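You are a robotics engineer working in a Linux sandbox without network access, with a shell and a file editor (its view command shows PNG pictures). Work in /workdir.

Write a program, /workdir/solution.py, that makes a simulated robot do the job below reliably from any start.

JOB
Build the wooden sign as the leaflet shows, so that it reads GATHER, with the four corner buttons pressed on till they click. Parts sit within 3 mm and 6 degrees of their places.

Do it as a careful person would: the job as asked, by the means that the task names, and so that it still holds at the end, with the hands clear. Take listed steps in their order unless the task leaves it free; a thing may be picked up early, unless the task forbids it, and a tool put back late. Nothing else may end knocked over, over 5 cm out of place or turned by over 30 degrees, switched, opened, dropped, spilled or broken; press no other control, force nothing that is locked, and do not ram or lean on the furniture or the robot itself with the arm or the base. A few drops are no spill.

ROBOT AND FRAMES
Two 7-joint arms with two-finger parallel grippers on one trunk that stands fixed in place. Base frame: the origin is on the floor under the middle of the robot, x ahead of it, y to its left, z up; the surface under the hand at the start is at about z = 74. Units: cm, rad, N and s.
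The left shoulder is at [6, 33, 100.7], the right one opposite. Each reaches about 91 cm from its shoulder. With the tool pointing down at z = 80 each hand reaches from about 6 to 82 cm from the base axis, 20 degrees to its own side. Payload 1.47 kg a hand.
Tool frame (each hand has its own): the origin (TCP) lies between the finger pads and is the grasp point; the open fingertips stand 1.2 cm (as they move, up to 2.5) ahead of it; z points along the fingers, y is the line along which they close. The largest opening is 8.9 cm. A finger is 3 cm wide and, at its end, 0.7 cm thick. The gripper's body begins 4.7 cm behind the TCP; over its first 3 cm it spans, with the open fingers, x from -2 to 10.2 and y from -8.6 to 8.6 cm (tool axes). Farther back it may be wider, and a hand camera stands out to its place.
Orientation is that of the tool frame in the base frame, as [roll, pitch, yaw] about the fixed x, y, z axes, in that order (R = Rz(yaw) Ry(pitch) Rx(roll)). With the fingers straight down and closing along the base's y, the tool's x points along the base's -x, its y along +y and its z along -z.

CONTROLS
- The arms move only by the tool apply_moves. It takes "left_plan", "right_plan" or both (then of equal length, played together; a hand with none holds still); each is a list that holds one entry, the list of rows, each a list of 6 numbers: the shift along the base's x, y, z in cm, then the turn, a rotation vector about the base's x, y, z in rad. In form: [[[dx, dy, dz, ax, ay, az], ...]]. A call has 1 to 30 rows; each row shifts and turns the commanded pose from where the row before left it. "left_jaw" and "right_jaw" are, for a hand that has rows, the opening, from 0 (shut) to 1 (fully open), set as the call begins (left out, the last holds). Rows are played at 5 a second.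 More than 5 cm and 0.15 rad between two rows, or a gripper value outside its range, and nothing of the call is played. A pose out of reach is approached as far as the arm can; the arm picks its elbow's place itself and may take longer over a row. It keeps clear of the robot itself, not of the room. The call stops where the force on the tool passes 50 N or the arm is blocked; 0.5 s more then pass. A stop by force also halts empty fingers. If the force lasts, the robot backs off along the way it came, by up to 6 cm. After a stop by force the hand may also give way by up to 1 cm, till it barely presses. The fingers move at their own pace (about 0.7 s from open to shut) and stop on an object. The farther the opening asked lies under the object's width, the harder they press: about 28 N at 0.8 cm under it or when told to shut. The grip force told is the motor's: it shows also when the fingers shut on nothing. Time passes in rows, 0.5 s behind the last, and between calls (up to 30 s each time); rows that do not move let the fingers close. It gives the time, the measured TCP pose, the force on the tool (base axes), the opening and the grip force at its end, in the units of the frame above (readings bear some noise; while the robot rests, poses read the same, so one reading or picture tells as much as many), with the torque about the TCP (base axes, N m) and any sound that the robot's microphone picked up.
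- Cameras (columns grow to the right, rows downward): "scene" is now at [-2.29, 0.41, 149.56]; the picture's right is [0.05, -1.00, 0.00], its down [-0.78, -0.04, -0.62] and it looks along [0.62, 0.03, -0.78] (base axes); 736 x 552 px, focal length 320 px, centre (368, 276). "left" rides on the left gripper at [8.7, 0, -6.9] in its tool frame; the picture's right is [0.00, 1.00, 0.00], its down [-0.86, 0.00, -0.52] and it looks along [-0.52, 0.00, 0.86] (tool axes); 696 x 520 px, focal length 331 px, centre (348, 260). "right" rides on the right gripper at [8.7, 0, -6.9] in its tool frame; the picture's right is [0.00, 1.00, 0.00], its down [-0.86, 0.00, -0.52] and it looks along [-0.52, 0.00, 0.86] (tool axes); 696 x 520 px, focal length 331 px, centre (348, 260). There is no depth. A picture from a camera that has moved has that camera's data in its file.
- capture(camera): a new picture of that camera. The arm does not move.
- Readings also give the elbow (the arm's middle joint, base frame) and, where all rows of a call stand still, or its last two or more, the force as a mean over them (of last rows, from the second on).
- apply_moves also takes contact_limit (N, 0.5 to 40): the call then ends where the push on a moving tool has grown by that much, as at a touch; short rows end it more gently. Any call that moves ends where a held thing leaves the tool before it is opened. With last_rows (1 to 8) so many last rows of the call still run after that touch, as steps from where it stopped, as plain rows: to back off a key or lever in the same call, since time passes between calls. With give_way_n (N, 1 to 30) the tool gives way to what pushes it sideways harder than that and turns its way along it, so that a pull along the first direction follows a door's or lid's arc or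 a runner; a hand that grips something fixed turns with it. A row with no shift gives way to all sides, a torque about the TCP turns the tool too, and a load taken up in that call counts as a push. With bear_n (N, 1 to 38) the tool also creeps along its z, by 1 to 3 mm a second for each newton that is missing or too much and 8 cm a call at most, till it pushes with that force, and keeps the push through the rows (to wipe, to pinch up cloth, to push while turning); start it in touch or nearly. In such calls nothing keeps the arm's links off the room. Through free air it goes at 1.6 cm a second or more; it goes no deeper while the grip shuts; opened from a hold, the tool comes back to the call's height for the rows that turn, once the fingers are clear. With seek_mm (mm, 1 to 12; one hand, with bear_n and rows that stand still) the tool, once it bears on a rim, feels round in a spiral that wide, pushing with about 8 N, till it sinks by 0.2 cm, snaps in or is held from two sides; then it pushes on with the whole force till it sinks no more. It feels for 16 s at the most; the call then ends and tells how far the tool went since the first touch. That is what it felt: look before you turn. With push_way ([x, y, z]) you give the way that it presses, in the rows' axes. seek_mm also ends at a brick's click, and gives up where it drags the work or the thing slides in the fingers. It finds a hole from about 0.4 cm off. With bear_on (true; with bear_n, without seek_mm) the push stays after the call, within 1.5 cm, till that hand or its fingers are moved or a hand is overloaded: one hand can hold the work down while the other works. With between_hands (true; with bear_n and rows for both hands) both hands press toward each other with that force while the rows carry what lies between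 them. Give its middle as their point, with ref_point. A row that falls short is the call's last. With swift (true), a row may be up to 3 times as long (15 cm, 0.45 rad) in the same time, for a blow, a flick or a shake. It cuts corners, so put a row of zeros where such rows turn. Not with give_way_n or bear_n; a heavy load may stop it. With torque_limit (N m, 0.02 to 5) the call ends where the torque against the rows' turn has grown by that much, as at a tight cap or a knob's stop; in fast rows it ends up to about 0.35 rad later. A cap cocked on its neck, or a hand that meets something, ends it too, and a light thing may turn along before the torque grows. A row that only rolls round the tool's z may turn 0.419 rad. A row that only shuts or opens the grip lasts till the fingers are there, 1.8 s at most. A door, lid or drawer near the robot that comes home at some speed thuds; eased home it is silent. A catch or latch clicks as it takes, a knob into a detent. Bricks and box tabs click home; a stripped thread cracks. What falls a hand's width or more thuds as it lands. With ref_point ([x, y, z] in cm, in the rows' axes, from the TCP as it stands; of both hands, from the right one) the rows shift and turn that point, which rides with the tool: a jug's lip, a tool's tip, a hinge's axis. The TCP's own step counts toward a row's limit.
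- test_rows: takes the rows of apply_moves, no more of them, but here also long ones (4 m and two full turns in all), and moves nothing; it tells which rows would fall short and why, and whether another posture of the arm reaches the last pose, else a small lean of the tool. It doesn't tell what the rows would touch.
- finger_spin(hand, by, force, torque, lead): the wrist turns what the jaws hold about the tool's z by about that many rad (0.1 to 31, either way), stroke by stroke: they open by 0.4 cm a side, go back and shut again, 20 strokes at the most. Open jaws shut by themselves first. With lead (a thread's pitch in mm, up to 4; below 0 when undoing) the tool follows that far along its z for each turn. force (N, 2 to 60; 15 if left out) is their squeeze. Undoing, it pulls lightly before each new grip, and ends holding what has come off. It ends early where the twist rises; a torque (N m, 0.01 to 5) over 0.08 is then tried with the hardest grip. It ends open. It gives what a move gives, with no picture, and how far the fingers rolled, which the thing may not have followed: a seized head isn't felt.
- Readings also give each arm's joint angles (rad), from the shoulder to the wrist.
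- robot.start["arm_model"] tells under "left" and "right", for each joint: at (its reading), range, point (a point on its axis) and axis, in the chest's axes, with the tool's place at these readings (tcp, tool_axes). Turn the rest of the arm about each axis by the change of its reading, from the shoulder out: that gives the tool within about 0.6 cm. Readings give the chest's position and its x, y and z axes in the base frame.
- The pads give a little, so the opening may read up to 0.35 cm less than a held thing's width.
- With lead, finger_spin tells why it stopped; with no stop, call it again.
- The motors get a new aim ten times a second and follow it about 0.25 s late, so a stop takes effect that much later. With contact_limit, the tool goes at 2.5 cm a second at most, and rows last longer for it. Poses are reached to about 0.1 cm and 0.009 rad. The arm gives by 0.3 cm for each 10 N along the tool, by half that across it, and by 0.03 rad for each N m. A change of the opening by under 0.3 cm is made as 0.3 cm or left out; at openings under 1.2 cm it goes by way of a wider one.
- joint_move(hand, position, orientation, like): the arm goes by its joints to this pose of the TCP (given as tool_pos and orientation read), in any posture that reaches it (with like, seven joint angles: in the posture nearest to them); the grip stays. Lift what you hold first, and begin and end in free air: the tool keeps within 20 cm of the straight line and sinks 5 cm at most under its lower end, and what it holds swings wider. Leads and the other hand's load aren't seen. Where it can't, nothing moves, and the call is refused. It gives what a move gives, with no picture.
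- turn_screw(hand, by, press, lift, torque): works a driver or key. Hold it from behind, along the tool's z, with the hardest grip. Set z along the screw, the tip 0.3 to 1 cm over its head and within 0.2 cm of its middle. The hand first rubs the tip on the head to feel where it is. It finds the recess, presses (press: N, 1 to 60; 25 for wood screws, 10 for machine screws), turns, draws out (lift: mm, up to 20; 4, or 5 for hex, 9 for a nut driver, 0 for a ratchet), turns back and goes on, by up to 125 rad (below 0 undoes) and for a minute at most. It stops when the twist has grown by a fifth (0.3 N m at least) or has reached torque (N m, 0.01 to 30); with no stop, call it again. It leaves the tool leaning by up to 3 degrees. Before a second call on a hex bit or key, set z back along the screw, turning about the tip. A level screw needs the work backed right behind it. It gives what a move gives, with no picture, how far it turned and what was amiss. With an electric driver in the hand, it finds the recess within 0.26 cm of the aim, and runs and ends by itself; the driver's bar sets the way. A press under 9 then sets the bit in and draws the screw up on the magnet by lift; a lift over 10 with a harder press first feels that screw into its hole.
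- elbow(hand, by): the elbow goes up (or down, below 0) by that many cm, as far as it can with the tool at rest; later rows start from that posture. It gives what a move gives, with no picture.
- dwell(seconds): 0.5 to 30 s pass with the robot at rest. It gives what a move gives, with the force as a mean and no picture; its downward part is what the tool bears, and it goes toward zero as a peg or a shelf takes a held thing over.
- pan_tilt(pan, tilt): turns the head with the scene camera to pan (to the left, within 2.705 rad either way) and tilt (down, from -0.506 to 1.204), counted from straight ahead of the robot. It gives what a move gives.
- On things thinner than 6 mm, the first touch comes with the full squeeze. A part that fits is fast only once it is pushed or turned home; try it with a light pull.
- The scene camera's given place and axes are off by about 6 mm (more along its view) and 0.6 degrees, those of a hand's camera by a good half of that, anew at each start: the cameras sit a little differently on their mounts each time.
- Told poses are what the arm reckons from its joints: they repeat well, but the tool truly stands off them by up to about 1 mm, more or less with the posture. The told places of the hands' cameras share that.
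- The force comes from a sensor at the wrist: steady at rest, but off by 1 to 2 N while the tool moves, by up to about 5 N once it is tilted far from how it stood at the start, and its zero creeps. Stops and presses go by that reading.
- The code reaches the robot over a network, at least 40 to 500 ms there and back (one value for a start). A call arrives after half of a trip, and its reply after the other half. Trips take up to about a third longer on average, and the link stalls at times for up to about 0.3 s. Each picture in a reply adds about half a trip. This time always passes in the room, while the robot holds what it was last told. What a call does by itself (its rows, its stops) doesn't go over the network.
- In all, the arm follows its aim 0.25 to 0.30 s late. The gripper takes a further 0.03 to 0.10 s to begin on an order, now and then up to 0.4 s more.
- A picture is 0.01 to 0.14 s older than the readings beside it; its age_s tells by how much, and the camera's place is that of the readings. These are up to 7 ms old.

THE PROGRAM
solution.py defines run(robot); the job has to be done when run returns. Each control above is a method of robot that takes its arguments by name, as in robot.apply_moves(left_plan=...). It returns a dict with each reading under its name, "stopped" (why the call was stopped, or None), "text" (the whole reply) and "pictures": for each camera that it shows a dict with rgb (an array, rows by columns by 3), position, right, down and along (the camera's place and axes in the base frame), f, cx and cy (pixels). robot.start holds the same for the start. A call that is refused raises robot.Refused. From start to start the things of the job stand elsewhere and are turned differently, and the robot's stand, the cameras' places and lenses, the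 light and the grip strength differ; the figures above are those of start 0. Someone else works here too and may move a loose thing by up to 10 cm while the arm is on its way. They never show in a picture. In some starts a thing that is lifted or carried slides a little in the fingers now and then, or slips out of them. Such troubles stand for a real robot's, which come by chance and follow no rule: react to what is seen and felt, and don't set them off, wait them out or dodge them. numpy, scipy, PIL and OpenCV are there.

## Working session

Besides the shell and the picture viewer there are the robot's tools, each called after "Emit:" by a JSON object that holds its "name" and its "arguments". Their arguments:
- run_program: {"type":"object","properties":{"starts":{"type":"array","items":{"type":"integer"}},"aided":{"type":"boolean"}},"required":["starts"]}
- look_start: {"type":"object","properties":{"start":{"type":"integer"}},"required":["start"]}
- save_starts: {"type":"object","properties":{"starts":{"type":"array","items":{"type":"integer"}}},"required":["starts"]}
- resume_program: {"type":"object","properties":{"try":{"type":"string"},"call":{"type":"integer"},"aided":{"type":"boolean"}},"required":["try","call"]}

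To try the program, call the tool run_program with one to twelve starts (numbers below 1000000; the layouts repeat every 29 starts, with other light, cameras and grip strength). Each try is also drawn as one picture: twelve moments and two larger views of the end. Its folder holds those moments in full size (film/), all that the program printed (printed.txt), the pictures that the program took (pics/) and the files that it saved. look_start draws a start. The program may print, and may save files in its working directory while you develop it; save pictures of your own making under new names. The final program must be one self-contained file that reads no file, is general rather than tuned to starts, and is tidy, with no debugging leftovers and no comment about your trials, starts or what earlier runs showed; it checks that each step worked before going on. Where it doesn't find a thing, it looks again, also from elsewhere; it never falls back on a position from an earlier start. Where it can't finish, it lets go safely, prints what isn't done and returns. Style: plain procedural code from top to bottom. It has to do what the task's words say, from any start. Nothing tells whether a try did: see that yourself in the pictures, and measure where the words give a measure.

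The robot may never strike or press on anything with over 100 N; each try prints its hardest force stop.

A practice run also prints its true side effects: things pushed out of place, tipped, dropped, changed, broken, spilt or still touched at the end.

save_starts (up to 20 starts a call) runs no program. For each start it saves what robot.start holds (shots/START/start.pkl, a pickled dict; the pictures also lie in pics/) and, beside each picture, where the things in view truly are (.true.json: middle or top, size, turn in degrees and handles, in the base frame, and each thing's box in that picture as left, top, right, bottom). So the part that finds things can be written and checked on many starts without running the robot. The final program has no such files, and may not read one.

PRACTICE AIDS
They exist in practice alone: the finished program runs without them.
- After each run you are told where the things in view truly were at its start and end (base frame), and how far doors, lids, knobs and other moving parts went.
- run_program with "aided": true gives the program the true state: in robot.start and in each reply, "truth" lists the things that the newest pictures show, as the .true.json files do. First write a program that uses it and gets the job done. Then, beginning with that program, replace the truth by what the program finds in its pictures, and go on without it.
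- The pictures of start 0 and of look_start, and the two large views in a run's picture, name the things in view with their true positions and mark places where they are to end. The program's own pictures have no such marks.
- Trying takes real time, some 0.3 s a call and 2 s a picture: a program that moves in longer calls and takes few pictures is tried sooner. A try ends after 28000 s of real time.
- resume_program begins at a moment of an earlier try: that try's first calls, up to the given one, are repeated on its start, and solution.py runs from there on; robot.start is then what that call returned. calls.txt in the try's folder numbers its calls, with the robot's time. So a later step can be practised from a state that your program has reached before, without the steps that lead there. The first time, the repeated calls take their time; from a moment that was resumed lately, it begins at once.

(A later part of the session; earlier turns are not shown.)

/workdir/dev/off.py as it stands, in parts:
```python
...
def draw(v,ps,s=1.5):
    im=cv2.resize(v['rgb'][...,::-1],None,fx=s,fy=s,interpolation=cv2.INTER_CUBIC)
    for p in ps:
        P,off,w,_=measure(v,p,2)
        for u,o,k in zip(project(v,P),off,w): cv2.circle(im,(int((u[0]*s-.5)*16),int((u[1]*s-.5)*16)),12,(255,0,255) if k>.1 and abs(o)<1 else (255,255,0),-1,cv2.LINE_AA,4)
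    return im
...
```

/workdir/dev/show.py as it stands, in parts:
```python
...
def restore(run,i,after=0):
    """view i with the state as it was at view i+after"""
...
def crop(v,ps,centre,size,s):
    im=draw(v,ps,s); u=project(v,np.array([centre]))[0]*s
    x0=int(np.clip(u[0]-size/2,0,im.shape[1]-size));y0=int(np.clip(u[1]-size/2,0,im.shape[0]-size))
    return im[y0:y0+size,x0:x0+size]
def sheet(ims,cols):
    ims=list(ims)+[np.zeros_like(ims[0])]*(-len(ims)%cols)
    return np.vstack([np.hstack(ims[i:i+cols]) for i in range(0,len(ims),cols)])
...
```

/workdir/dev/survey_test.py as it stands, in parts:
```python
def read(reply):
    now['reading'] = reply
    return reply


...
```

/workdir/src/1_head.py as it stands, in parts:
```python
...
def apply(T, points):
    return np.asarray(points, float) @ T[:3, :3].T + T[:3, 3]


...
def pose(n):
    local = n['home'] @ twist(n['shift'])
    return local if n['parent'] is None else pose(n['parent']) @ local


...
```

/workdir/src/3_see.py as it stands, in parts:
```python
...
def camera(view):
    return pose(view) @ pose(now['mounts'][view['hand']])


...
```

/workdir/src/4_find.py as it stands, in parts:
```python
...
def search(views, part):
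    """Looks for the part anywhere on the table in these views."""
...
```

```bash
cd /workdir; cat > dev/fails.py <<'E'
import sys,re,glob
for f in sorted(glob.glob(f'runs/{sys.argv[1]}*/dbg.txt')):
    L=open(f).read().splitlines();pick=''
    for i,l in enumerate(L):
        if ' PICK ' in l and 'hold' in l: pick=re.sub(r'\[.*?\] hold','',l)[6:75]
        if 'SINK FAILED' in l and (len(sys.argv)<3 or sys.argv[2] in l):
            st=[x for x in L[max(0,i-8):i] if 'study' in x][-2:]
            if pick: print(f.split('/')[1],pick);pick=''
            print('   ',' -> '.join(re.sub(r'\s+',' ',re.search(r'v (\[.*?\]) err(.*?)inhand',x).group(1)+re.search(r'err(.*?)inhand',x).group(1)) for x in st), re.sub(r'\s+',' ',re.search(r'inhand(.*?)sign',st[-1]).group(1)))
E
python dev/fails.py 013 | cut -c1-220
```

```text
013_start1 #247 PICK teal slat left  [1.    0.    2.661] tilt 0.00 askew False c
    [98, 99] [-0.069 0.056 3.118] [-0.03 -0.17 -0.07]  -> [100, 101] [0.032 0.075 0.961] [ 0.31 -0.14 -0.07]   [-0.058 -0.011 0.012] [ 0.35 -0.23 -0.01] agree 0.91 0.84 
    [110, 111] [0.016 0.023 3.077] [-0.09 -0.13 0. ]  -> [112, 113] [0.072 0.058 0.969] [ 0.09 -0.19 -0. ]   [-0.05 -0.012 0.011] [ 0.18 -0.24 -0. ] agree 0.89 0.86 
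013_start1 #469 PICK short rail right  [ 0.196 -0.     3.292] tilt 0.25 askew Fa
    [179] [-0.032 -0.02 2.095] [ 0.03 -0.34 -0.2 ]  -> [180] [ 0.037 -0.07 0.446] [-0.15 -1.57 -0.27]   [ 0.031 0.004 -0.033] [ 0.03 -0.38 0.23] agree 0.91 0.79 
    [188] [ 0.022 -0.041 2.036] [-0.19 -0.37 0. ]  -> [189] [ 0.023 -0.072 0.409] [-0.35 -1.35 -0.25]   [ 0.05 0.002 -0.061] [-0.01 -1.98 0.21] agree 0.89 0.78 
013_start1 #711 PICK A right  [0.    0.    2.811] tilt 0.00 askew False cost 0.0
    [256] [-0.006 0.005 1.915] [0.09 0.28 0.04]  -> [257] [0.042 0.024 0.53 ] [0.2 0.01 0.11]   [-0. -0.013 -0.207] [-0.05 -0.19 0.37] agree 0.86 0.00 
    [263] [-0.045 0.036 1.868] [0.08 0.26 0.02]  -> [264] [0.005 0.061 0.555] [0.25 0.02 0.15]   [-0.001 -0.012 -0.207] [-0.03 -0.18 0.38] agree 0.90 0.00 
    [267] [-0.018 0.033 1.891] [0.12 0.27 0.06]  -> [268] [0.013 0.048 0.536] [0.28 0. 0.16]   [ 0.004 -0.012 -0.211] [ 0. -0.21 0.4 ] agree 0.90 0.00 
    [272] [ 0.001 -0.001 1.911] [ 0.17 -0.2 0.06]  -> [273] [-0.019 0.038 0.555] [ 0.08 -0.39 0.16]   [-0.007 -0.014 -0.201] [-0.1 -0.14 0.33] agree 0.92 0.00 
013_start13 #339 PICK long rail left  [0.    0.    2.998] tilt 0.00 askew False c
    [121, 122] [0.004 0.058 2.847] [-0.29 0.26 -0.29]  -> [123, 124] [0.005 0.077 2.156] [-0.56 1.3 -0.3 ]   [-0.076 -0.024 -0.045] [-0.18 0.47 -0.03] agree 0.66 0.69 
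013_start13 #401 PICK short rail right  [-0.196  0.     3.292] tilt 0.25 askew Fa
    [146] [ 0.021 -0.006 1.974] [-0.18 0.28 -0.03]  -> [147] [0.014 0.014 1.572] [-0.2 0.14 -0.06]   [-0.035 -0.008 -0.028] [ 0.02 -0.02 0.11] agree 0.91 0.00 
    [151] [ 0.02 -0.014 2.08 ] [-0.17 0.23 0. ]  -> [152] [0.015 0.025 1.606] [-0.06 0.06 0.02]   [-0.034 -0.007 -0.028] [ 0.02 -0.04 0.09] agree 0.91 0.00 
    [156] [0.038 0.01 2.07 ] [-0.02 0.13 0. ]  -> [157] [0.024 0.047 1.636] [ 0.19 -0.01 0.1 ]   [-0.035 -0.008 -0.034] [0.04 0.02 0.09] agree 0.90 0.00 
    [161] [ 0.017 -0.021 2.106] [0.15 0.11 0.06]  -> [162] [0.042 0.026 0.119] [ 0.34 -1.2 -0.17]   [-0.031 -0.013 0.055] [ 0.14 -1.17 -0.07] agree 0.81 0.84 
013_start13 #496 PICK short rail right  [0.    0.    2.998] tilt 0.00 askew False
    [179] [-0.019 -0.03 2.103] [ 0.22 0.09 -0.11]  -> [180] [0.016 0.015 1.039] [ 0.19 3.16 -0.13]   [ 0.021 -0.011 -0.071] [0.03 3.01 0.08] agree 0.49 0.64 
    [187] [0.037 0.031 2.151] [ 0.03 -0.21 0.1 ]  -> [188] [0.079 0.018 1.113] [-0.02 0.55 0.22]   [-0.035 -0.012 -0.048] [-0. 4.74 0.06] agree 0.74 0.00 
    [197] [ 0.045 -0.01 2.127] [ 0.12 -0.21 0.06]  -> [198] [-0.007 0.002 1.578] [ 0.13 -0.2 -0.01]   [-0.095 -0.008 0.161] [0.14 7.61 0.04] agree 0.88 0.00 
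    [202] [ 0.051 -0.023 2.054] [ 0.14 -0.26 0.04]  -> [203] [ 0.004 -0.008 1.602] [ 0.12 -0.13 0.03]   [-0.091 -0.007 0.165] [0.13 7.62 0.06] agree 0.80 0.00 
    [208] [ 0.009 -0.01 1.957] [ 0.13 -0.24 -0.01]  -> [209] [-0.001 0.012 1.573] [ 0.14 -0.18 -0. ]   [-0.092 -0.007 0.165] [0.14 7.62 0.05] agree 0.84 0.00 
013_start13 #612 PICK short rail right  [0.    0.    2.998] tilt 0.00 askew False
    [225] [0.049 0.011 2.094] [0.2 0.3 0.06]  -> [226] [0.029 0.051 0.331] [ 0.11 -1.85 0.32]   [ 0.018 0.016 -0.019] [-0. -2.21 0.15] agree 0.35 0.68 
    [233] [-0.017 0.027 2.139] [ 0.1 -0.28 -0.23]  -> [234] [ 0.041 -0.006 0.376] [ 0.05 -2.78 -0.24]   [0.033 0.016 0.072] [ 0.02 -4.7 0.09] agree 0.47 0.75 
    [238] [-0.076 -0.029 2.043] [-0.1 0.18 -0.14]  -> [239] [-0.042 -0.002 0.297] [-0.04 -0.96 0.25]   [0.069 0.028 0.073] [-0.01 -6.31 0.35] agree 0.59 0.49 
    [244] [-0.005 0.013 2.049] [-0. 0.08 0.25]  -> [245] [-0.029 -0.036 0.742] [-0.27 0.03 0.14]   [0.071 0.012 0.247] [-0.05 -6.47 0. ] agree 0.78 0.83 
    [250] [-0.027 -0.025 2.005] [-0.08 -0.15 -0.2 ]  -> [251] [-0.07 0.009 0.149] [-0.14 0.61 0.61]   [0.027 0.046 0.059] [-0.09 -5.63 0.58] agree 0.61 0.40 
013_start13 #753 PICK button right  [0.    0.    2.998] tilt 0.00 askew False cos
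    [274] [0.021 0.031 1.287] [0.07 0.05 0.36]  -> [275] [-0.032 0.052 0.922] [0.09 0.01 0.32]   [ 0.035 -0.023 0.006] [0. 0.29 0.06] agree 0.64 0.40 
    [279] [ 0.013 -0.018 1.215] [0.06 0.12 0.3 ]  -> [280] [-0.023 -0.013 0.857] [ 0.11 -0.01 0.33]   [ 0.04 -0.022 0.008] [-0. 0.26 0.06] agree 0.62 0.12 
    [282] [-0.012 0.042 1.25 ] [0.07 0.04 0.31]  -> [283] [-0.025 0.014 0.887] [0.1 0.01 0.35]   [ 0.029 -0.023 0.005] [0.01 0.29 0.06] agree 0.71 0.15 
    [286] [0.053 0.001 1.282] [0.09 0.18 0.33]  -> [287] [-0.018 0.029 0.891] [0.2 0.13 0.38]   [ 0.033 -0.023 0.012] [-0.01 0.25 0.06] agree 0.65 0.27 
    [291] [-0.026 0.063 1.277] [0.07 0.02 0.32]  -> [292] [-0.036 0.063 0.935] [ 0.05 -0.01 0.37]   [ 0.046 -0.018 0.017] [-0.03 0.27 0.06] agree 0.61 0.21 
013_start13 #878 PICK button left  [0.    0.    2.998] tilt 0.00 askew False cost
    [322] [0.045 0.023 1.264] [-0.37 -0.06 0.09]  -> [323] [0.079 0.046 0.87 ] [-0.5 -0.34 0.12]   [ 0.018 -0.015 0. ] [-0.02 0.25 0.02] agree 0.64 0.34 
    [327] [-0.018 0.051 1.239] [-0.03 -0.04 0.08]  -> [328] [0.045 0.056 0.858] [0.01 0.22 0.1 ]   [ 0.018 -0.014 0.017] [0.09 0.36 0.03] agree 0.59 0.28 
013_start2 #389 PICK short rail right  [ 0.444 -0.     3.412] tilt 0.50 askew Fa
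    [144] [-0.006 -0.097 2.09 ] [-0.06 -0.68 -0.17]  -> [145] [ 0.079 -0.055 0.409] [-0.09 -2.39 -0.1 ]   [ 0.026 -0.005 -0.052] [-0.02 -1.64 -0.01] agree 0.84 0.72 
    [149] [ 0.048 -0.029 1.998] [-0.07 0.2 -0.06]  -> [150] [ 0.053 -0.059 0.377] [-0.31 -1.31 -0.04]   [ 0.08 -0.007 -0.09 ] [-0.04 -3.32 0.1 ] agree 0.83 0.71 
013_start3 #213 PICK teal slat left  [2.    0.    2.661] tilt 0.00 askew False c
    [68, 69] [-0.022 -0.043 3.825] [-0.02 -0.05 -0.1 ]  -> [70, 71] [-0.017 -0.089 3.375] [-0.28 -0.1 -0.01]   [ 0.049 -0.006 -0.067] [-0.14 -0.01 -0.25] agree 0.80 0.71 
    [76, 77] [-0.025 -0.009 3.828] [ 0.14 -0. -0.06]  -> [78, 79] [ 0.005 -0.052 3.338] [-0.1 -0.07 0. ]   [ 0.043 -0.005 -0.064] [ 0.04 0.01 -0.24] agree 0.79 0.76 
    [88, 89] [ 0.012 -0.039 3.826] [-0.14 -0.01 -0.03]  -> [90, 91] [-0. -0.055 3.344] [-0.09 -0.06 -0. ]   [ 0.045 -0.005 -0.063] [ 0.04 0.01 -0.23] agree 0.79 0.76 
013_start3 #430 PICK short rail right  [-2.     0.     2.998] tilt 0.00 askew Fa
    [156] [-0.022 0.051 2.004] [0.26 0.11 0.09]  -> [157] [-0.027 0.084 0.433] [ 0.16 -2.45 0.08]   [0.029 0.009 0.139] [-0.04 -2.46 0.22] agree 0.80 0.38 
013_start3 #478 PICK short rail right  [-2.     0.     2.998] tilt 0.00 askew Fa
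    [172] [-0.007 0.018 2.059] [ 0.12 -0.08 -0.07]  -> [173] [ 0.011 -0.018 0.785] [ 0.05 -0.47 -0.12]   [ 0.021 -0.005 0.044] [-0.04 -1.11 0.09] agree 0.79 0.57 
    [178] [0.09 0.069 2.08 ] [ 0.13 -0.1 -0.05]  -> [179] [0.05 0.045 0.31 ] [ 0.03 -2.48 -0.09]   [ 0.02 -0.004 0.082] [ 0.03 -2.9 0.09] agree 0.80 0.74 
    [184] [-0.052 0.017 2.093] [-0.02 -0.01 -0.01]  -> [185] [-0.055 -0.009 1.546] [-0.13 0.75 -0.18]   [0.003 0. 0.109] [ 0.04 -2.34 0.11] agree 0.82 0.00 
013_start3 #604 PICK button left  [0.    0.    2.998] tilt 0.00 askew False cost
    [214] [0.045 0.022 1.263] [ 0.12 -0.04 -0.16]  -> [215] [0.03 0.059 0.897] [ 0.1 -0.07 -0.1 ]   [ 0.016 -0.006 0. ] [ 0.15 0.39 -0.05] agree 0.66 0.00 
    [218] [0.033 0.014 1.23 ] [ 0.08 -0.13 -0.11]  -> [219] [0.017 0.01 0.862] [ 0.09 -0.27 -0.08]   [ 0.04 -0.001 0.021] [ 0.14 0.23 -0.04] agree 0.64 0.00 
013_start3 #656 PICK button right  [0.    0.    2.998] tilt 0.00 askew False cos
    [234] [0.025 0.049 1.265] [ 0.03 0.13 -0.02]  -> [235] [0.011 0.01 0.87 ] [0.07 0. 0.02]   [ 0.044 -0.009 0.053] [ 0.05 0.21 -0.04] agree 0.59 0.61 
    [239] [ 0.009 -0.011 1.224] [ 0.1 0.06 -0.02]  -> [240] [0.006 0.013 0.868] [0.07 0.01 0.02]   [ 0.041 -0.008 0.052] [ 0.04 0.22 -0.04] agree 0.59 0.61 
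    [242] [0.01 0.007 1.206] [ 0.08 0.13 -0.04]  -> [243] [0.016 0.029 0.878] [ 0.07 -0.06 -0.01]   [ 0.037 -0.006 0.044] [ 0.05 0.18 -0.05] agree 0.59 0.68 
013_start3 #712 PICK button right  [0.    0.    2.998] tilt 0.00 askew False cos
    [255] [0.04 0.04 1.288] [-0.08 -0.07 -0.1 ]  -> [256] [0.02 0.055 0.867] [-0.07 0.13 -0.08]   [0.023 0.006 0.03 ] [ 0.09 0.32 -0.06] agree 0.62 0.69 
013_start3 #892 PICK E right  [0.    0.    2.811] tilt 0.00 askew False cost 0.0
    [310] [-0.051 0.032 1.945] [-0.02 -0.09 0.15]  -> [311] [-0.045 0.044 0.591] [0.13 0.04 0.12]   [-0.029 0.008 0.075] [ 0.51 -0.04 0.01] agree 0.81 0.00 
013_start47 #385 PICK short rail right  [-0.65   0.     3.377] tilt 0.70 askew Fa
    [132] [-0.013 0.029 2.062] [ 0.23 -0.15 0.4 ]  -> [133] [-0.077 -0.016 0.424] [0.16 2.33 0.33]   [-0.05 0.02 -0.047] [-0. 2.41 -0.07] agree 0.82 0.70 
013_start47 #462 PICK short rail right  [-2.     0.     2.998] tilt 0.00 askew Fa
    [153] [0.021 0.007 1.973] [0.07 0.2 0.15]  -> [154] [-0.044 0.004 0.772] [0.14 0.47 0.22]   [ 0.011 -0.025 -0.027] [ 0.16 0.2 -0.05] agree 0.77 0.75 
    [158] [-0.047 0.009 2.052] [-0.09 -0.01 0.15]  -> [159] [-0.053 -0.009 1.621] [0.04 0.02 0.14]   [ 0.007 -0.024 -0.016] [ 0.18 0.24 -0.06] agree 0.85 0.56 
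    [163] [-0.054 0.027 2.085] [-0.03 0.02 0.13]  -> [164] [-0.021 -0.013 0.787] [0.1 0.24 0.07]   [ 0.011 -0.027 -0.031] [ 0.18 0.21 -0.07] agree 0.77 0.76 
    [167] [-0.042 -0. 2.063] [0.02 0.25 0.08]  -> [168] [-0.038 -0.024 0.776] [0.08 0.49 0.02]   [ 0.009 -0.029 -0.023] [ 0.15 0.21 -0.07] agree 0.76 0.76 
    [172] [-0.068 -0.005 2.05 ] [-0.08 -0.01 0.03]  -> [173] [-0.023 -0.036 0.794] [ 0.08 0.28 -0.04]   [ 0.01 -0.026 -0.03 ] [ 0.18 0.24 -0.07] agree 0.79 0.82 
013_start7 #391 PICK short rail right  [2.    0.    2.998] tilt 0.00 askew False
    [147] [0.001 0.02 2.038] [0.41 0.14 0.08]  -> [148] [0.036 0.056 0.15 ] [0.69 1.11 0.11]   [ 0.005 0.006 -0.019] [ 0.32 -0.5 0.08] agree 0.59 0.63 
013_start7 #442 PICK short rail right  [2.    0.    2.998] tilt 0.00 askew False
    [163] [-0.046 0.008 2.054] [ 0.05 -0.27 0.11]  -> [164] [-0.03 0.001 1.054] [0.29 2.77 0.13]   [-0.061 -0.009 0.088] [0.11 2.59 0.09] agree 0.76 0.68 
    [169] [0.015 0.005 2.03 ] [-0.15 0.02 0.17]  -> [170] [-0.036 0.043 1.499] [ 0.02 -0.09 -0.04]   [-0.049 -0.019 0.116] [0.05 2.45 0.16] agree 0.73 0.00 
    [177] [0.037 0.026 2.157] [ 0.03 -0.01 -0.01]  -> [178] [0.014 0.053 1.525] [ 0.05 -0.42 -0.18]   [-0.045 -0.018 0.12 ] [-0. 2.41 0.14] agree 0.74 0.00 
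    [181] [-0.032 0.055 2.064] [ 0.16 0.15 -0.13]  -> [182] [-0.048 0.035 0.31 ] [ 0.26 2.34 -0.04]   [-0.087 -0.014 0.186] [0.06 4.21 0.18] agree 0.71 0.68 
    [187] [0.036 0.043 2.077] [-0.14 -0.1 -0.08]  -> [188] [0.008 0.03 1.52 ] [-0.12 -0.4 -0.13]   [-0.099 -0.006 0.318] [0.19 5.2 0.08] agree 0.83 0.00 
```

```bash
cd /workdir; g(){ grep -B$3 -A$4 -m1 "v \[$2" runs/013_start$1/dbg.txt | cut -c1-200; echo; }; g 13 275 2 1; g 13 147 3 0; g 47 164 3 0; g 3 70, 2 0; g 1 257 7 0; grep -A12 -m1 "v \[273" runs/013_start1/dbg.txt | cut -c1-200
```

```text
 1031 #772   study True v [274] err [0.021 0.031 1.287] [0.07 0.05 0.36] inhand [ 0.05  -0.006  0.024] [-0.06  0.33  0.04] agree 0.44 0.15 sign [ 49.133  -0.051 -89.358]
 1034 #773   play right 9 [ 0.   0.  -0.8  0.   0.   0. ] {'contact_limit': 8} z 81.27 F [-2.0, -3.8, 7.7] T [0.04, 0.08, 0.0] w 1.98 None
 1034 #774   study True v [275] err [-0.032  0.052  0.922] [0.09 0.01 0.32] inhand [ 0.035 -0.023  0.006] [0.   0.29 0.06] agree 0.64 0.40 sign [ 49.154  -0.056 -89.282]
 1034 #774   SINK FAILED button

  589 #419   play right 8 [ 0.   0.  -0.8  0.   0.   0. ] {'contact_limit': 8} z 81.17 F [-0.4, -0.6, 0.6] T [0.06, -0.04, 0.01] w 1.98 None
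  589 #420   study True v [146] err [ 0.021 -0.006  1.974] [-0.18  0.28 -0.03] inhand [-0.036 -0.008 -0.043] [-0.01  0.15  0.13] agree 0.90 0.00 sign [ 49.168  -0.058 -89.037]
  590 #421   play right 7 [ 0.   0.  -1.6  0.   0.   0. ] {'contact_limit': 8} z 80.76 F [-0.9, -1.3, 0.5] T [0.07, -0.04, 0.04] w 1.98 stopped in row 5 (right hand): the force on the tool changed by 
  590 #422   study True v [147] err [0.014 0.014 1.572] [-0.2   0.14 -0.06] inhand [-0.035 -0.008 -0.028] [ 0.02 -0.02  0.11] agree 0.91 0.00 sign [ 49.185  -0.061 -89.011]

  851 #504   play right 9 [ 0.   0.  -0.8  0.   0.   0. ] {'contact_limit': 8} z 80.9 F [0.2, 0.4, 0.1] T [-0.05, 0.02, 0.04] w 2.01 None
  851 #505   study True v [163] err [-0.054  0.027  2.085] [-0.03  0.02  0.13] inhand [ 0.01  -0.025 -0.02 ] [ 0.12  0.24 -0.06] agree 0.85 0.57 sign [ 58.065  -5.934 -79.827]
  854 #506   play right 7 [ 0.   0.  -1.7  0.   0.   0. ] {'contact_limit': 8} z 79.65 F [-0.1, 0.1, 0.8] T [-0.02, 0.01, 0.05] w 2.01 stopped in row 9 (right hand): the force on the tool changed by a
  854 #507   study True v [164] err [-0.021 -0.013  0.787] [0.1  0.24 0.07] inhand [ 0.011 -0.027 -0.031] [ 0.18  0.21 -0.07] agree 0.77 0.76 sign [ 58.093  -5.926 -79.812]

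  407 #241   study True v [68, 69] err [-0.022 -0.043  3.825] [-0.02 -0.05 -0.1 ] inhand [ 0.072 -0.007 -0.064] [ 0.    0.02 -0.25] agree 0.80 0.72 sign [ 57.807  -4.036 -90.285]
  410 #242   play left 8 [ 0.   0.  -0.8  0.   0.   0. ] {'contact_limit': 8} z 81.02 F [-2.8, 1.3, 4.7] T [0.1, -0.06, 0.07] w 4.93 None
  410 #244   study True v [70, 71] err [-0.017 -0.089  3.375] [-0.28 -0.1  -0.01] inhand [ 0.049 -0.006 -0.067] [-0.14 -0.01 -0.25] agree 0.80 0.71 sign [ 57.836  -4.04  -90.252]

 1211 #720   picked A 4.6 [0.408, 0.145, -0.143, 2.299, 0.031, 0.7, -1.293]
 1216 #723   study True v [253] err [0.031 0.042 4.03 ] [-0.41 -0.24  0.  ] inhand [-0.022 -0.017 -0.191] [-0.23  0.05  0.2 ] agree 0.89 0.00 sign [ 49.213   0.388 -90.209]
 1218 #725   study True v [254] err [0.1   0.021 2.423] [ 0.13  0.28 -0.01] inhand [-0.028 -0.015 -0.185] [-0.16  0.02  0.2 ] agree 0.85 0.00 sign [ 49.183   0.391 -90.174]
 1220 #727   study True v [255] err [-0.011  0.021  2.415] [0.11 0.27 0.02] inhand [-0.029 -0.013 -0.185] [-0.17  0.02  0.25] agree 0.80 0.00 sign [ 49.204   0.408 -90.189]
 1222 #729   study True v [256] err [-0.006  0.005  1.915] [0.09 0.28 0.04] inhand [-0.027 -0.014 -0.186] [-0.2   0.05  0.19] agree 0.87 0.00 sign [ 49.194   0.389 -90.195]
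 1225 #730   play right 5 [ 0.   0.  -1.2  0.   0.   0. ] {'contact_limit': 8} z 79.71 F [0.1, 0.1, -0.8] T [-0.03, 0.02, 0.01] w 4.6 None
 1228 #731   play right 6 [ 0.   0.  -0.5  0.   0.   0. ] {'contact_limit': 8} z 79.59 F [0.3, -0.2, -0.7] T [-0.02, 0.05, 0.02] w 4.6 stopped in row 8 (right hand): the force on the tool changed by a
 1228 #732   study True v [257] err [0.042 0.024 0.53 ] [0.2  0.01 0.11] inhand [-0.    -0.013 -0.207] [-0.05 -0.19  0.37] agree 0.86 0.00 sign [ 49.22    0.393 -90.175]

 1277 #767   study True v [273] err [-0.019  0.038  0.555] [ 0.08 -0.39  0.16] inhand [-0.007 -0.014 -0.201] [-0.1  -0.14  0.33] agree 0.92 0.00 sign [ 49.213   0.441 -90.169]
 1277 #767   SINK FAILED A
 1280 #769   study True v [274] err [-0.021 -0.013  2.056] [ 0.1  -0.19  0.04] inhand [-0.035 -0.013 -0.179] [-0.21  0.07  0.2 ] agree 0.88 0.00 sign [ 49.221   0.439 -90.164]
 1283 #771   study True v [275] err [-0.006 -0.013  2.351] [ 0.12 -0.25  0.01] inhand [-0.028 -0.014 -0.186] [-0.21  0.    0.23] agree 0.83 0.00 sign [ 49.21    0.418 -90.177]
 1285 #773   study True v [276] err [-0.021 -0.011  1.852] [ 0.13 -0.24  0.06] inhand [-0.033 -0.012 -0.18 ] [-0.2   0.05  0.24] agree 0.88 0.00 sign [ 49.224   0.429 -90.162]
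 1288 #774   play right 5 [ 0.   0.  -1.1  0.   0.   0. ] {'contact_limit': 8} z 79.73 F [0.1, 0.2, -0.9] T [-0.03, 0.03, 0.01] w 4.6 None
 1290 #775   play right 6 [ 0.   0.  -0.5  0.   0.   0. ] {'contact_limit': 8} z 79.3 F [0.2, 0.1, -0.7] T [-0.02, 0.03, 0.01] w 4.6 None
 1290 #776   study True v [277] err [0.099 0.028 0.266] [ 0.25 -0.44  0.1 ] inhand [ 0.001 -0.013 -0.208] [-0.03 -0.18  0.38] agree 0.91 0.00 sign [ 49.213   0.42  -90.18 ]
 1293 #777   play right 4 [ 0.   0.  -0.4  0.   0.   0. ] {'contact_limit': 8} z 79.0 F [-0.3, -0.4, 2.0] T [-0.08, 0.09, 0.02] w 4.6 None
 1293 #778   study True v [278] err [ 0.064  0.032 -0.048] [ 0.17 -0.54  0.05] inhand [ 0.001 -0.014 -0.206] [-0.08 -0.21  0.29] agree 0.89 0.00 sign [ 49.241   0.408 -90.167]
 1302 #784   study True v [279] err [-0.053  0.03   0.067] [-0.32 -0.41 -0.2 ] inhand [-0.046  0.023  0.063] [-0.32 -0.42 -0.19] agree 0.89 0.00 sign [ 49.248   0.423 -90.19 ]
 1302 #784   put_on A True
 1310 #787 PICK T right [ 61.312 -39.306  -1.46 ] hold [0.    0.    2.811] tilt 0.00 askew False cost 0.0 0.0 open 5.8 False 0
```

```bash
cd /workdir; cat > solution.py <<'E'
import numpy as np
Z=[0.]*6
def run(robot):
    t=robot.start['t']
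    # hand, depth that counts as through, name
    hand,depth,name=min([(1031,('right',.8,'button')),(589,('right',1.9,'rail13')),(851,('right',1.9,'rail47')),(407,('left',1.2,'teal')),(1225,('right',.6,'A'))],key=lambda c:abs(c[0]-t))[1]
    def mv(rows,**k):
        for i in range(0,len(rows),30):
            r=robot.apply_moves(**{hand+'_plan':[[[float(x) for x in q] for q in rows[i:i+30]]]},**k)
            if r['stopped']: break
        return r
    r=mv([[0,0,.2,0,0,0],Z,Z]);z0=r[hand+'_tool_pos'][2];depth+=.2
    def P(r): return np.array(r[hand+'_tool_pos'])
    def back(r):
        d=round(z0-P(r)[2],1);return mv([[0,0,d/5,0,0,0]]*5+[Z,Z])
    def wig():
        rows=[];c=np.array([(1,0),(1,1),(0,1),(-1,1),(-1,0),(-1,-1),(0,-1),(1,-1)])*.1;at=np.zeros(2)
        n=int(round(depth/.1))
        for k in range(n*4):
            q=c[k%8];rows.append([*(q-at),-.1*(k%4==0),0,0,0]);at=q
        rows.append([*(-at),0,0,0,0])
        return mv(rows+[Z,Z],contact_limit=15)
    def seek():
        return mv([Z]*3,bear_n=8,seek_mm=3,push_way=[0,0,-1])
    for f in (seek,wig):
        for off in ((0,0),(.1,0),(0,-.1),(-.1,.1),(.2,0),(0,.2)):
            r=mv([[*off,0,0,0,0],Z,Z]);p=P(r);t0=r['t']
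            r=f()
            print(name,f.__name__,off,'d',(P(r)-p).round(2),'want',round(depth,1),'t%.0f'%(r['t']-t0),r[hand+'_wrist_force'],(r['stopped'] or '')[:150] if f is wig else (r['stopped'] or r['text'])[:230] if off in((0,0),(.2,0)) else '')
            ok=p[2]-P(r)[2]>depth-.25
            r=back(r)
            if not ok: r=mv([[*(p-P(r)-(*off,0))[:2].round(1),0,0,0,0],Z,Z])
E
```

```text
(no output)
```

Emit:
{"name": "resume_program", "arguments": {"try": "013_start3", "call": 241}}

```text
start 3: the program ran to its end; ended at 605 s after 43 calls; force stops 0; side effects: wj sign slat0 is still touched; picture: runs/014_start3/film.png
truly, at the start (base frame, cm): sign backer middle [67.2, 10.5, 76.2], turned 70.0 degrees; teal slat middle [57.0, 34.9, 74.5], turned -2.0 degrees; long frame rail middle [45.2, 13.2, 74.8], turned -87.0 degrees; short frame rail middle [73.6, -11.3, 74.8], turned -81.0 degrees; teal slat middle [66.0, 59.5, 74.5], turned -10.0 degrees; long frame rail middle [51.3, 10.9, 74.8], turned -89.0 degrees; short frame rail middle [59.9, -17.9, 74.8], turned 90.0 degrees; red letter middle [78.8, -25.2, 74.8], turned 23.0 degrees; orange letter middle [43.6, -8.0, 74.8], turned 71.0 degrees; yellow letter middle [75.7, -33.8, 74.8], turned 99.0 degrees; green letter middle [52.6, -32.7, 74.8], turned -66.0 degrees; blue letter middle [54.2, -11.5, 74.8], turned -81.0 degrees; purple letter middle [63.4, -26.7, 74.8], turned 19.0 degrees; white slat middle [65.0, 43.8, 74.8], turned -6.0 degrees; gold corner button middle [47.6, -15.2, 74.8], turned -144.0 degrees; gold corner button middle [55.9, -23.2, 74.8], turned 17.0 degrees
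truly, at the end (base frame, cm): sign backer middle [57.2, -2.0, 76.2], turned 85.0 degrees; teal slat middle [62.2, -2.5, 79.4], turned 85.0 degrees; long frame rail middle [45.2, 13.2, 74.8], turned -87.0 degrees; short frame rail middle [71.0, -24.0, 74.8], turned -15.0 degrees; teal slat middle [66.0, 59.5, 74.5], turned -10.0 degrees; long frame rail middle [58.1, 51.8, 74.8], turned -8.0 degrees; short frame rail middle [45.1, -26.0, 74.8], turned 7.0 degrees; red letter middle [78.8, -25.2, 74.8], turned 23.0 degrees; orange letter middle [43.6, -8.0, 74.8], turned 71.0 degrees; yellow letter middle [75.7, -33.8, 74.8], turned 99.0 degrees; green letter middle [52.6, -32.7, 74.8], turned -66.0 degrees; blue letter middle [58.0, -40.0, 74.8], turned -90.0 degrees; purple letter middle [63.4, -26.7, 74.8], turned 19.0 degrees; white slat middle [57.2, -2.0, 75.7], turned -95.0 degrees; gold corner button middle [47.0, -15.1, 74.8], turned -144.0 degrees; gold corner button middle [55.9, -23.2, 74.8], turned 17.0 degrees
teal seek (0, 0) d [ 0.03 -0.03 -3.6 ] want 1.4 t6 [-0.1, -0.4, 0.7] stopped in row 3 (left hand): it sank and bears again, or is held from two sides; the commanded pose is now the measured one
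teal seek (0.1, 0) d [-0.05  0.06 -3.63] want 1.4 t4 [-0.4, -0.2, 0.8] 
teal seek (0, -0.1) d [ 0.08  0.47 -3.67] want 1.4 t19 [-0.3, -1.8, 7.5] 
teal seek (-0.1, 0.1) d [-0.37 -0.09 -3.19] want 1.4 t20 [-0.2, -3.5, 6.3] 
teal seek (0.2, 0) d [-0.41 -0.11 -3.24] want 1.4 t7 [-0.7, 0.1, 0.3] stopped in row 3 (left hand): it sank and bears again, or is held from two sides; the commanded pose is now the measured one
teal seek (0, 0.2) d [-0.37  0.08 -3.74] want 1.4 t20 [-3.1, -3.7, 7.5] 
teal wig (0, 0) d [-0.01 -0.06 -1.43] want 1.4 t13 [-0.2, -0.5, -0.8] 
teal wig (0.1, 0) d [ 0.05 -0.04 -1.41] want 1.4 t13 [-0.7, 0.0, -0.7] 
teal wig (0, -0.1) d [-0.03 -0.1  -1.32] want 1.4 t13 [-0.4, -0.1, -0.5] 
teal wig (-0.1, 0.1) d [ 0.01  0.04 -1.35] want 1.4 t13 [-0.3, -0.4, -0.4] 
teal wig (0.2, 0) d [-0.04 -0.05 -1.4 ] want 1.4 t15 [-0.5, -0.6, -0.8] 
teal wig (0, 0.2) d [ 0.01  0.02 -1.36] want 1.4 t13 [-0.6, -0.2, -0.8]
```

Emit:
{"name": "resume_program", "arguments": {"try": "013_start13", "call": 420}}

```text
start 13: the program ran to its end; ended at 792 s after 50 calls; force stops 0; side effects: wj sign short1 is still touched; picture: runs/015_start13/film.png
truly, at the start (base frame, cm): sign backer middle [67.8, 9.2, 76.2], turned -92.0 degrees; teal slat middle [60.2, 29.5, 74.5], turned 0.0 degrees; long frame rail middle [41.8, 6.1, 74.8], turned -95.0 degrees; short frame rail middle [80.5, -16.0, 74.8], turned 173.0 degrees; teal slat middle [57.7, 50.4, 74.5], turned 7.0 degrees; long frame rail middle [51.1, 3.4, 74.8], turned 75.0 degrees; short frame rail middle [74.4, -16.8, 74.8], turned 2.0 degrees; red letter middle [45.4, -43.1, 74.8], turned -65.0 degrees; orange letter middle [47.4, -30.8, 74.8], turned -84.0 degrees; yellow letter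 middle [81.4, -28.5, 74.8], turned 141.0 degrees; green letter middle [69.5, -28.4, 74.8], turned 98.0 degrees; blue letter middle [56.9, -40.9, 74.8], turned -75.0 degrees; purple letter middle [67.6, -12.7, 74.8], turned -123.0 degrees; white slat middle [66.1, 38.0, 74.8], turned -6.0 degrees; gold corner button middle [61.0, -20.0, 74.8], turned -76.0 degrees; gold corner button middle [52.4, -19.0, 74.8], turned 98.0 degrees
truly, at the end (base frame, cm): sign backer middle [48.7, 0.4, 76.2], turned -87.0 degrees; teal slat middle [53.7, 0.6, 75.4], turned 93.0 degrees; long frame rail middle [55.2, 0.7, 76.7], turned -87.0 degrees; short frame rail middle [80.5, -16.0, 74.8], turned 173.0 degrees; teal slat middle [43.7, 0.2, 75.4], turned -87.0 degrees; long frame rail middle [42.2, 0.1, 76.7], turned -87.0 degrees; short frame rail middle [48.0, 15.4, 79.2], turned -87.0 degrees; yellow letter middle [81.4, -28.5, 74.8], turned 141.0 degrees; green letter middle [69.5, -28.4, 74.8], turned 98.0 degrees; purple letter middle [67.0, -18.0, 74.8], turned -150.0 degrees; white slat middle [48.7, 0.5, 75.7], turned -87.0 degrees; gold corner button middle [52.4, -19.0, 74.8], turned 98.0 degrees; gold corner button middle [61.8, -28.3, 74.8], turned -98.0 degrees
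rail13 seek (0, 0) d [-0.04 -0.08 -1.75] want 2.1 t3 [-0.5, 0.2, 1.9] stopped in row 3 (right hand): it sank and bears again, or is held from two sides; the commanded pose is now the measured one
rail13 seek (0.1, 0) d [-0.51  0.04 -2.18] want 2.1 t7 [-0.3, -0.5, 1.4] 
rail13 seek (0, -0.1) d [-0.01  0.07 -2.46] want 2.1 t19 [-1.2, -6.8, 11.0] 
rail13 seek (-0.1, 0.1) d [-0.06 -0.3  -1.94] want 2.1 t6 [0.3, -0.6, 1.7] 
rail13 seek (0.2, 0) d [-0.46  0.15 -2.01] want 2.1 t6 [0.0, -1.7, 1.3] stopped in row 3 (right hand): it sank and bears again, or is held from two sides; the commanded pose is now the measured one
rail13 seek (0, 0.2) d [ 0.   -0.37 -2.43] want 2.1 t6 [-0.4, -0.5, 1.5] 
rail13 wig (0, 0) d [-0.02  0.09 -2.11] want 2.1 t19 [0.0, -0.7, 0.6] 
rail13 wig (0.1, 0) d [ 0.    0.06 -2.12] want 2.1 t19 [-0.1, -0.8, 0.9] 
rail13 wig (0, -0.1) d [ 0.01  0.01 -2.1 ] want 2.1 t19 [-0.2, -0.6, 0.9] 
rail13 wig (-0.1, 0.1) d [-0.01 -0.01 -2.03] want 2.1 t19 [0.6, -0.6, 1.8] 
rail13 wig (0.2, 0) d [ 0.03 -0.06 -2.01] want 2.1 t19 [0.0, -1.2, 1.3] 
rail13 wig (0, 0.2) d [-0.02  0.04 -2.01] want 2.1 t19 [-0.4, -1.2, 1.1]
```

```bash
cd /workdir; tail -12 runs/013_start7/dbg.txt | cut -c1-330; grep -B3 -A3 "PICK FAILED long" runs/013_start1/dbg.txt | cut -c1-330;  grep -B6 -A3 "put_on long rail False" runs/013_start47/dbg.txt | cut -c1-330; grep -B4 -A4 "PICK FAILED white" runs/013_start2/dbg.txt | cut -c1-200; grep -B2 "PICK FAILED button" runs/013_start[23]/dbg.txt | cut -c1-200
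```

```text
  955 #636   home_in short rail v [226, 224, 222] 0.18 [ 68.143 -19.752   0.   ]
  955 #636   home_in short rail v [226, 225, 222] 0.12 [ 74.017 -19.722   0.007]
  955 #636   home_in short rail v [226, 224, 225] 0.03 [ 66.388 -19.732  -0.001]
  955 #636   home_in short rail v [224, 225, 220] 0.21 [ 50.33  -54.567  -0.009]
  955 #636   search short rail False [ 50.33  -54.567  -0.009]
 1003 #664   home_in short rail v [237, 226, 225] 0.23 [ 69.982 -19.731   0.005]
 1003 #664   home_in short rail v [226, 224, 237] 0.20 [ 68.17  -19.742   0.004]
 1003 #664   home_in short rail v [237, 226, 225] 0.25 [ 72.236 -19.721   0.004]
 1003 #664   home_in short rail v [226, 225, 237] 0.09 [ 74.011 -19.711   0.004]
 1003 #664   home_in short rail v [226, 224, 225] 0.03 [ 66.388 -19.732  -0.001]
 1003 #664   home_in short rail v [224, 234, 225] 0.22 [ 51.164 -54.61    0.003]
 1003 #664   search short rail False [ 51.164 -54.61    0.003]
  119 #44   home_in long rail v [16] 0.65 [45.41  1.5   1.47]
  126 #48   play left 7 [ 0.  0. -2.  0.  0.  0.] {'contact_limit': 6} z 76.91 F [-0.2, 0.1, 0.4] T [-0.02, -0.03, 0.0] w 3.15 None
  131 #51   play left 5 [0.  0.  6.2 0.  0.  0. ] {} z 82.26 F [-0.1, 0.3, 0.3] T [-0.04, -0.01, -0.01] w 0.0 stopped in row 5 (left hand): the held thing left the tool; the commanded pose is now the measured one
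  131 #51 PICK FAILED long rail 0.0 [0.552, 0.316, 0.129, 2.087, -0.066, 0.742, -0.949]
  131 #51 TIDY long rail held
  172 #76   search long rail True [45.829  1.507  1.467]
  172 #76 PICK long rail left [45.829  1.507  1.467] hold [0.    0.    2.998] tilt 0.00 askew False cost 0.0 0.0 open 3.2 [62.    52.     3.142] None
  497 #284   put_on long rail True
  509 #289 PICK long rail right [ 66.077 -44.006   1.837] hold [0.    0.    2.998] tilt 0.00 askew False cost 0.0 0.0 open 3.2 False 0
  513 #291   home_in long rail v [94] 0.71 [ 66.058 -43.994   1.838]
  520 #295   play right 7 [ 0.  0. -2.  0.  0.  0.] {'contact_limit': 6} z 76.87 F [0.3, 0.2, -0.2] T [-0.01, 0.05, 0.03] w 3.16 None
  525 #298   picked long rail 2.01 [0.021, 0.635, -0.257, 1.571, 0.192, 0.963, -2.142]
  541 #306   study False v [96, 97] err [ 0.284 -0.028  4.046] [-0.34 -0.31 -0.02] inhand [ 0.321  0.028 -0.284] [ 0.08 -0.26 -0.07] agree 0.16 0.67 sign [ 58.081  -5.934 -79.926]
  541 #306   put_on long rail False
  541 #306 TIDY long rail held
  553 #310   play right 15 [ 0.   0.  -5.8  0.   0.   0. ] {'contact_limit': 5} z 77.26 F [0.7, 0.1, -0.3] T [0.0, 0.1, 0.02] w 2.01 None
  555 #311   play right 6 [ 0.   0.  -0.6  0.   0.   0. ] {'contact_limit': 4} z 77.21 F [0.2, -0.3, 0.3] T [-0.06, 0.03, -0.01] w 2.01 stopped in row 5 (right hand): the force on the tool changed by as much as was asked; the commanded pose now lies on the row's line, as far along as the tool got
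  172 #73   play left 19 [-8.828  2.143  0.     0.     0.     0.015] {'contact_limit': 15} z 76.83 F [-1.4, 0.9, 3.9] T [-0.09, 0.19, 0.03] w 7.19 None
  182 #78 DRAWN [59.059 -2.14  -1.573]
  210 #98 PICK white slat left [60.2   27.885 -0.001] hold [0.    0.    2.661] tilt 0.00 askew False cost 0.0 0.0 open 6.1 False 0
  214 #100   home_in white slat v [29] 0.98 [60.211 27.923 -0.001]
  217 #102 PICK FAILED white slat 6.2 [0.084, 0.489, 0.01, 1.93, -0.01, 0.724, 0.101]
  217 #102 TIDY white slat loose
  253 #127   home_in white slat v [31, 34, 33] 0.06 [59.584 26.92  -0.051]
  253 #127   search white slat True [68.903 30.484 -0.012]
  253 #127 PICK white slat left [68.903 30.484 -0.012] hold [-1.     0.     2.661] tilt 0.00 askew False cost 0.1 0.0 open 6.1 False 0
runs/013_start2/dbg.txt-  885 #552 PICK button left [80.549  4.297  0.708] hold [-0.444  0.     3.412] tilt 0.50 askew False cost 1.1 0.2 open 3.2 False 0
runs/013_start2/dbg.txt-  889 #554   home_in button v [188] 0.44 [80.634  4.235  0.708]
runs/013_start2/dbg.txt:  889 #554 PICK FAILED button 8.87 [0.318, 0.946, 0.157, 0.988, -0.394, 0.766, 0.532]
--
runs/013_start2/dbg.txt-  925 #578 PICK button left [80.53   4.262  0.543] hold [-0.444  0.     3.412] tilt 0.50 askew False cost 1.0 0.4 open 3.2 False 0
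runs/013_start2/dbg.txt-  929 #580   home_in button v [197] 0.38 [80.659  4.219  0.543]
runs/013_start2/dbg.txt:  929 #580 PICK FAILED button 8.87 [0.29, 0.927, 0.166, 1.031, -0.288, 0.712, 0.29]
--
runs/013_start2/dbg.txt-  965 #604 PICK button left [80.533  4.271  0.722] hold [-0.444  0.     3.412] tilt 0.50 askew False cost 1.1 0.2 open 3.2 False 0
runs/013_start2/dbg.txt-  970 #606   home_in button v [206] 0.42 [80.413  4.247  0.722]
runs/013_start2/dbg.txt:  970 #606 PICK FAILED button 8.87 [0.319, 0.946, 0.15, 0.984, -0.382, 0.77, 0.536]
--
runs/013_start3/dbg.txt-  797 #545 PICK button left [ 43.318 -14.252   0.362] hold [0.    0.    2.998] tilt 0.00 askew False cost 0.0 0.0 open 3.2 False 0
runs/013_start3/dbg.txt-  801 #547   home_in button v [192] 0.29 [ 43.321 -14.254   0.354]
runs/013_start3/dbg.txt:  801 #547 PICK FAILED button 8.89 [0.422, 0.592, 0.625, 1.541, -0.37, 1.133, 1.494]
```

```bash
cd /workdir; cat > /tmp/a.py <<'E'
__name__='x'
exec(open('dev/show.py').read())
ims=[]
for run,i,kind,size in [('013_start2',188,'button',1),('013_start2',197,'button',1),('013_start3',192,'button',1),('013_start7',226,'short rail',6),('013_start7',237,'short rail',6),('013_start47',96,'long rail',0)]:
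    v=restore(run,i)
    b=[p for p in parts if p['kind']==kind]
    p=min(b,key=lambda p:norm(pose(p)[:2,3]-(pose(v)[:2,3] if size!=6 else (70,-20))))
    if size==0: ims+=[cv2.resize(draw(v,[],1),(380,380)),cv2.resize(draw(v,[p],1),(380,380))];continue
    d=norm(camera(v)[:3,3]-pose(p)[:3,3]);s=d/4.6/size*1.0 if size==1 else 2
    c=apply(pose(p),[0,0,.8]) if size==1 else np.array([70,-20,75])
    ims+=[crop(v,[],c,380,s),crop(v,[p],c,380,s)]
cv2.imwrite('/tmp/o.png',sheet(ims,4))
E
python /tmp/a.py; grep -B8 -A1 "PICK FAILED short" runs/013_start7/dbg.txt | cut -c1-220
```

```text
  786 #523   play right 15 [ 0.   0.  -5.7  0.   0.   0. ] {'contact_limit': 5} z 77.54 F [-0.2, 0.2, -0.2] T [-0.03, -0.02, -0.01] w 2.02 None
  788 #524   play right 6 [ 0.   0.  -0.6  0.   0.   0. ] {'contact_limit': 4} z 77.2 F [-0.3, 0.2, 0.6] T [-0.04, -0.06, -0.02] w 2.02 stopped in row 7 (right hand): the force on the tool changed by as much as was asked
  795 #530   home_in short rail v [189] 0.75 [ 68.995 -23.002   0.004]
  795 #530   put_down short rail True
  830 #554 PICK short rail right [ 68.986 -23.022   0.003] hold [2.    0.    2.998] tilt 0.00 askew False cost 0.3 0.0 open 3.2 False 0
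  833 #556   home_in short rail v [198] 0.75 [ 68.992 -22.982   0.004]
  840 #560   play right 7 [ 0.   0.  -2.1  0.   0.   0. ] {'contact_limit': 6} z 76.96 F [0.0, 0.3, 0.1] T [-0.05, 0.01, 0.0] w 3.17 None
  844 #563   play right 5 [0.  0.  6.2 0.  0.  0. ] {} z 83.17 F [-0.1, 0.3, 0.0] T [-0.03, -0.01, -0.02] w 0.0 stopped in row 7 (right hand): the held thing left the tool; the commanded pose is now the measured one
  844 #563 PICK FAILED short rail 0.0 [0.129, 0.785, 0.033, 1.292, -0.026, 1.063, 0.157]
  844 #563 TIDY short rail held
```

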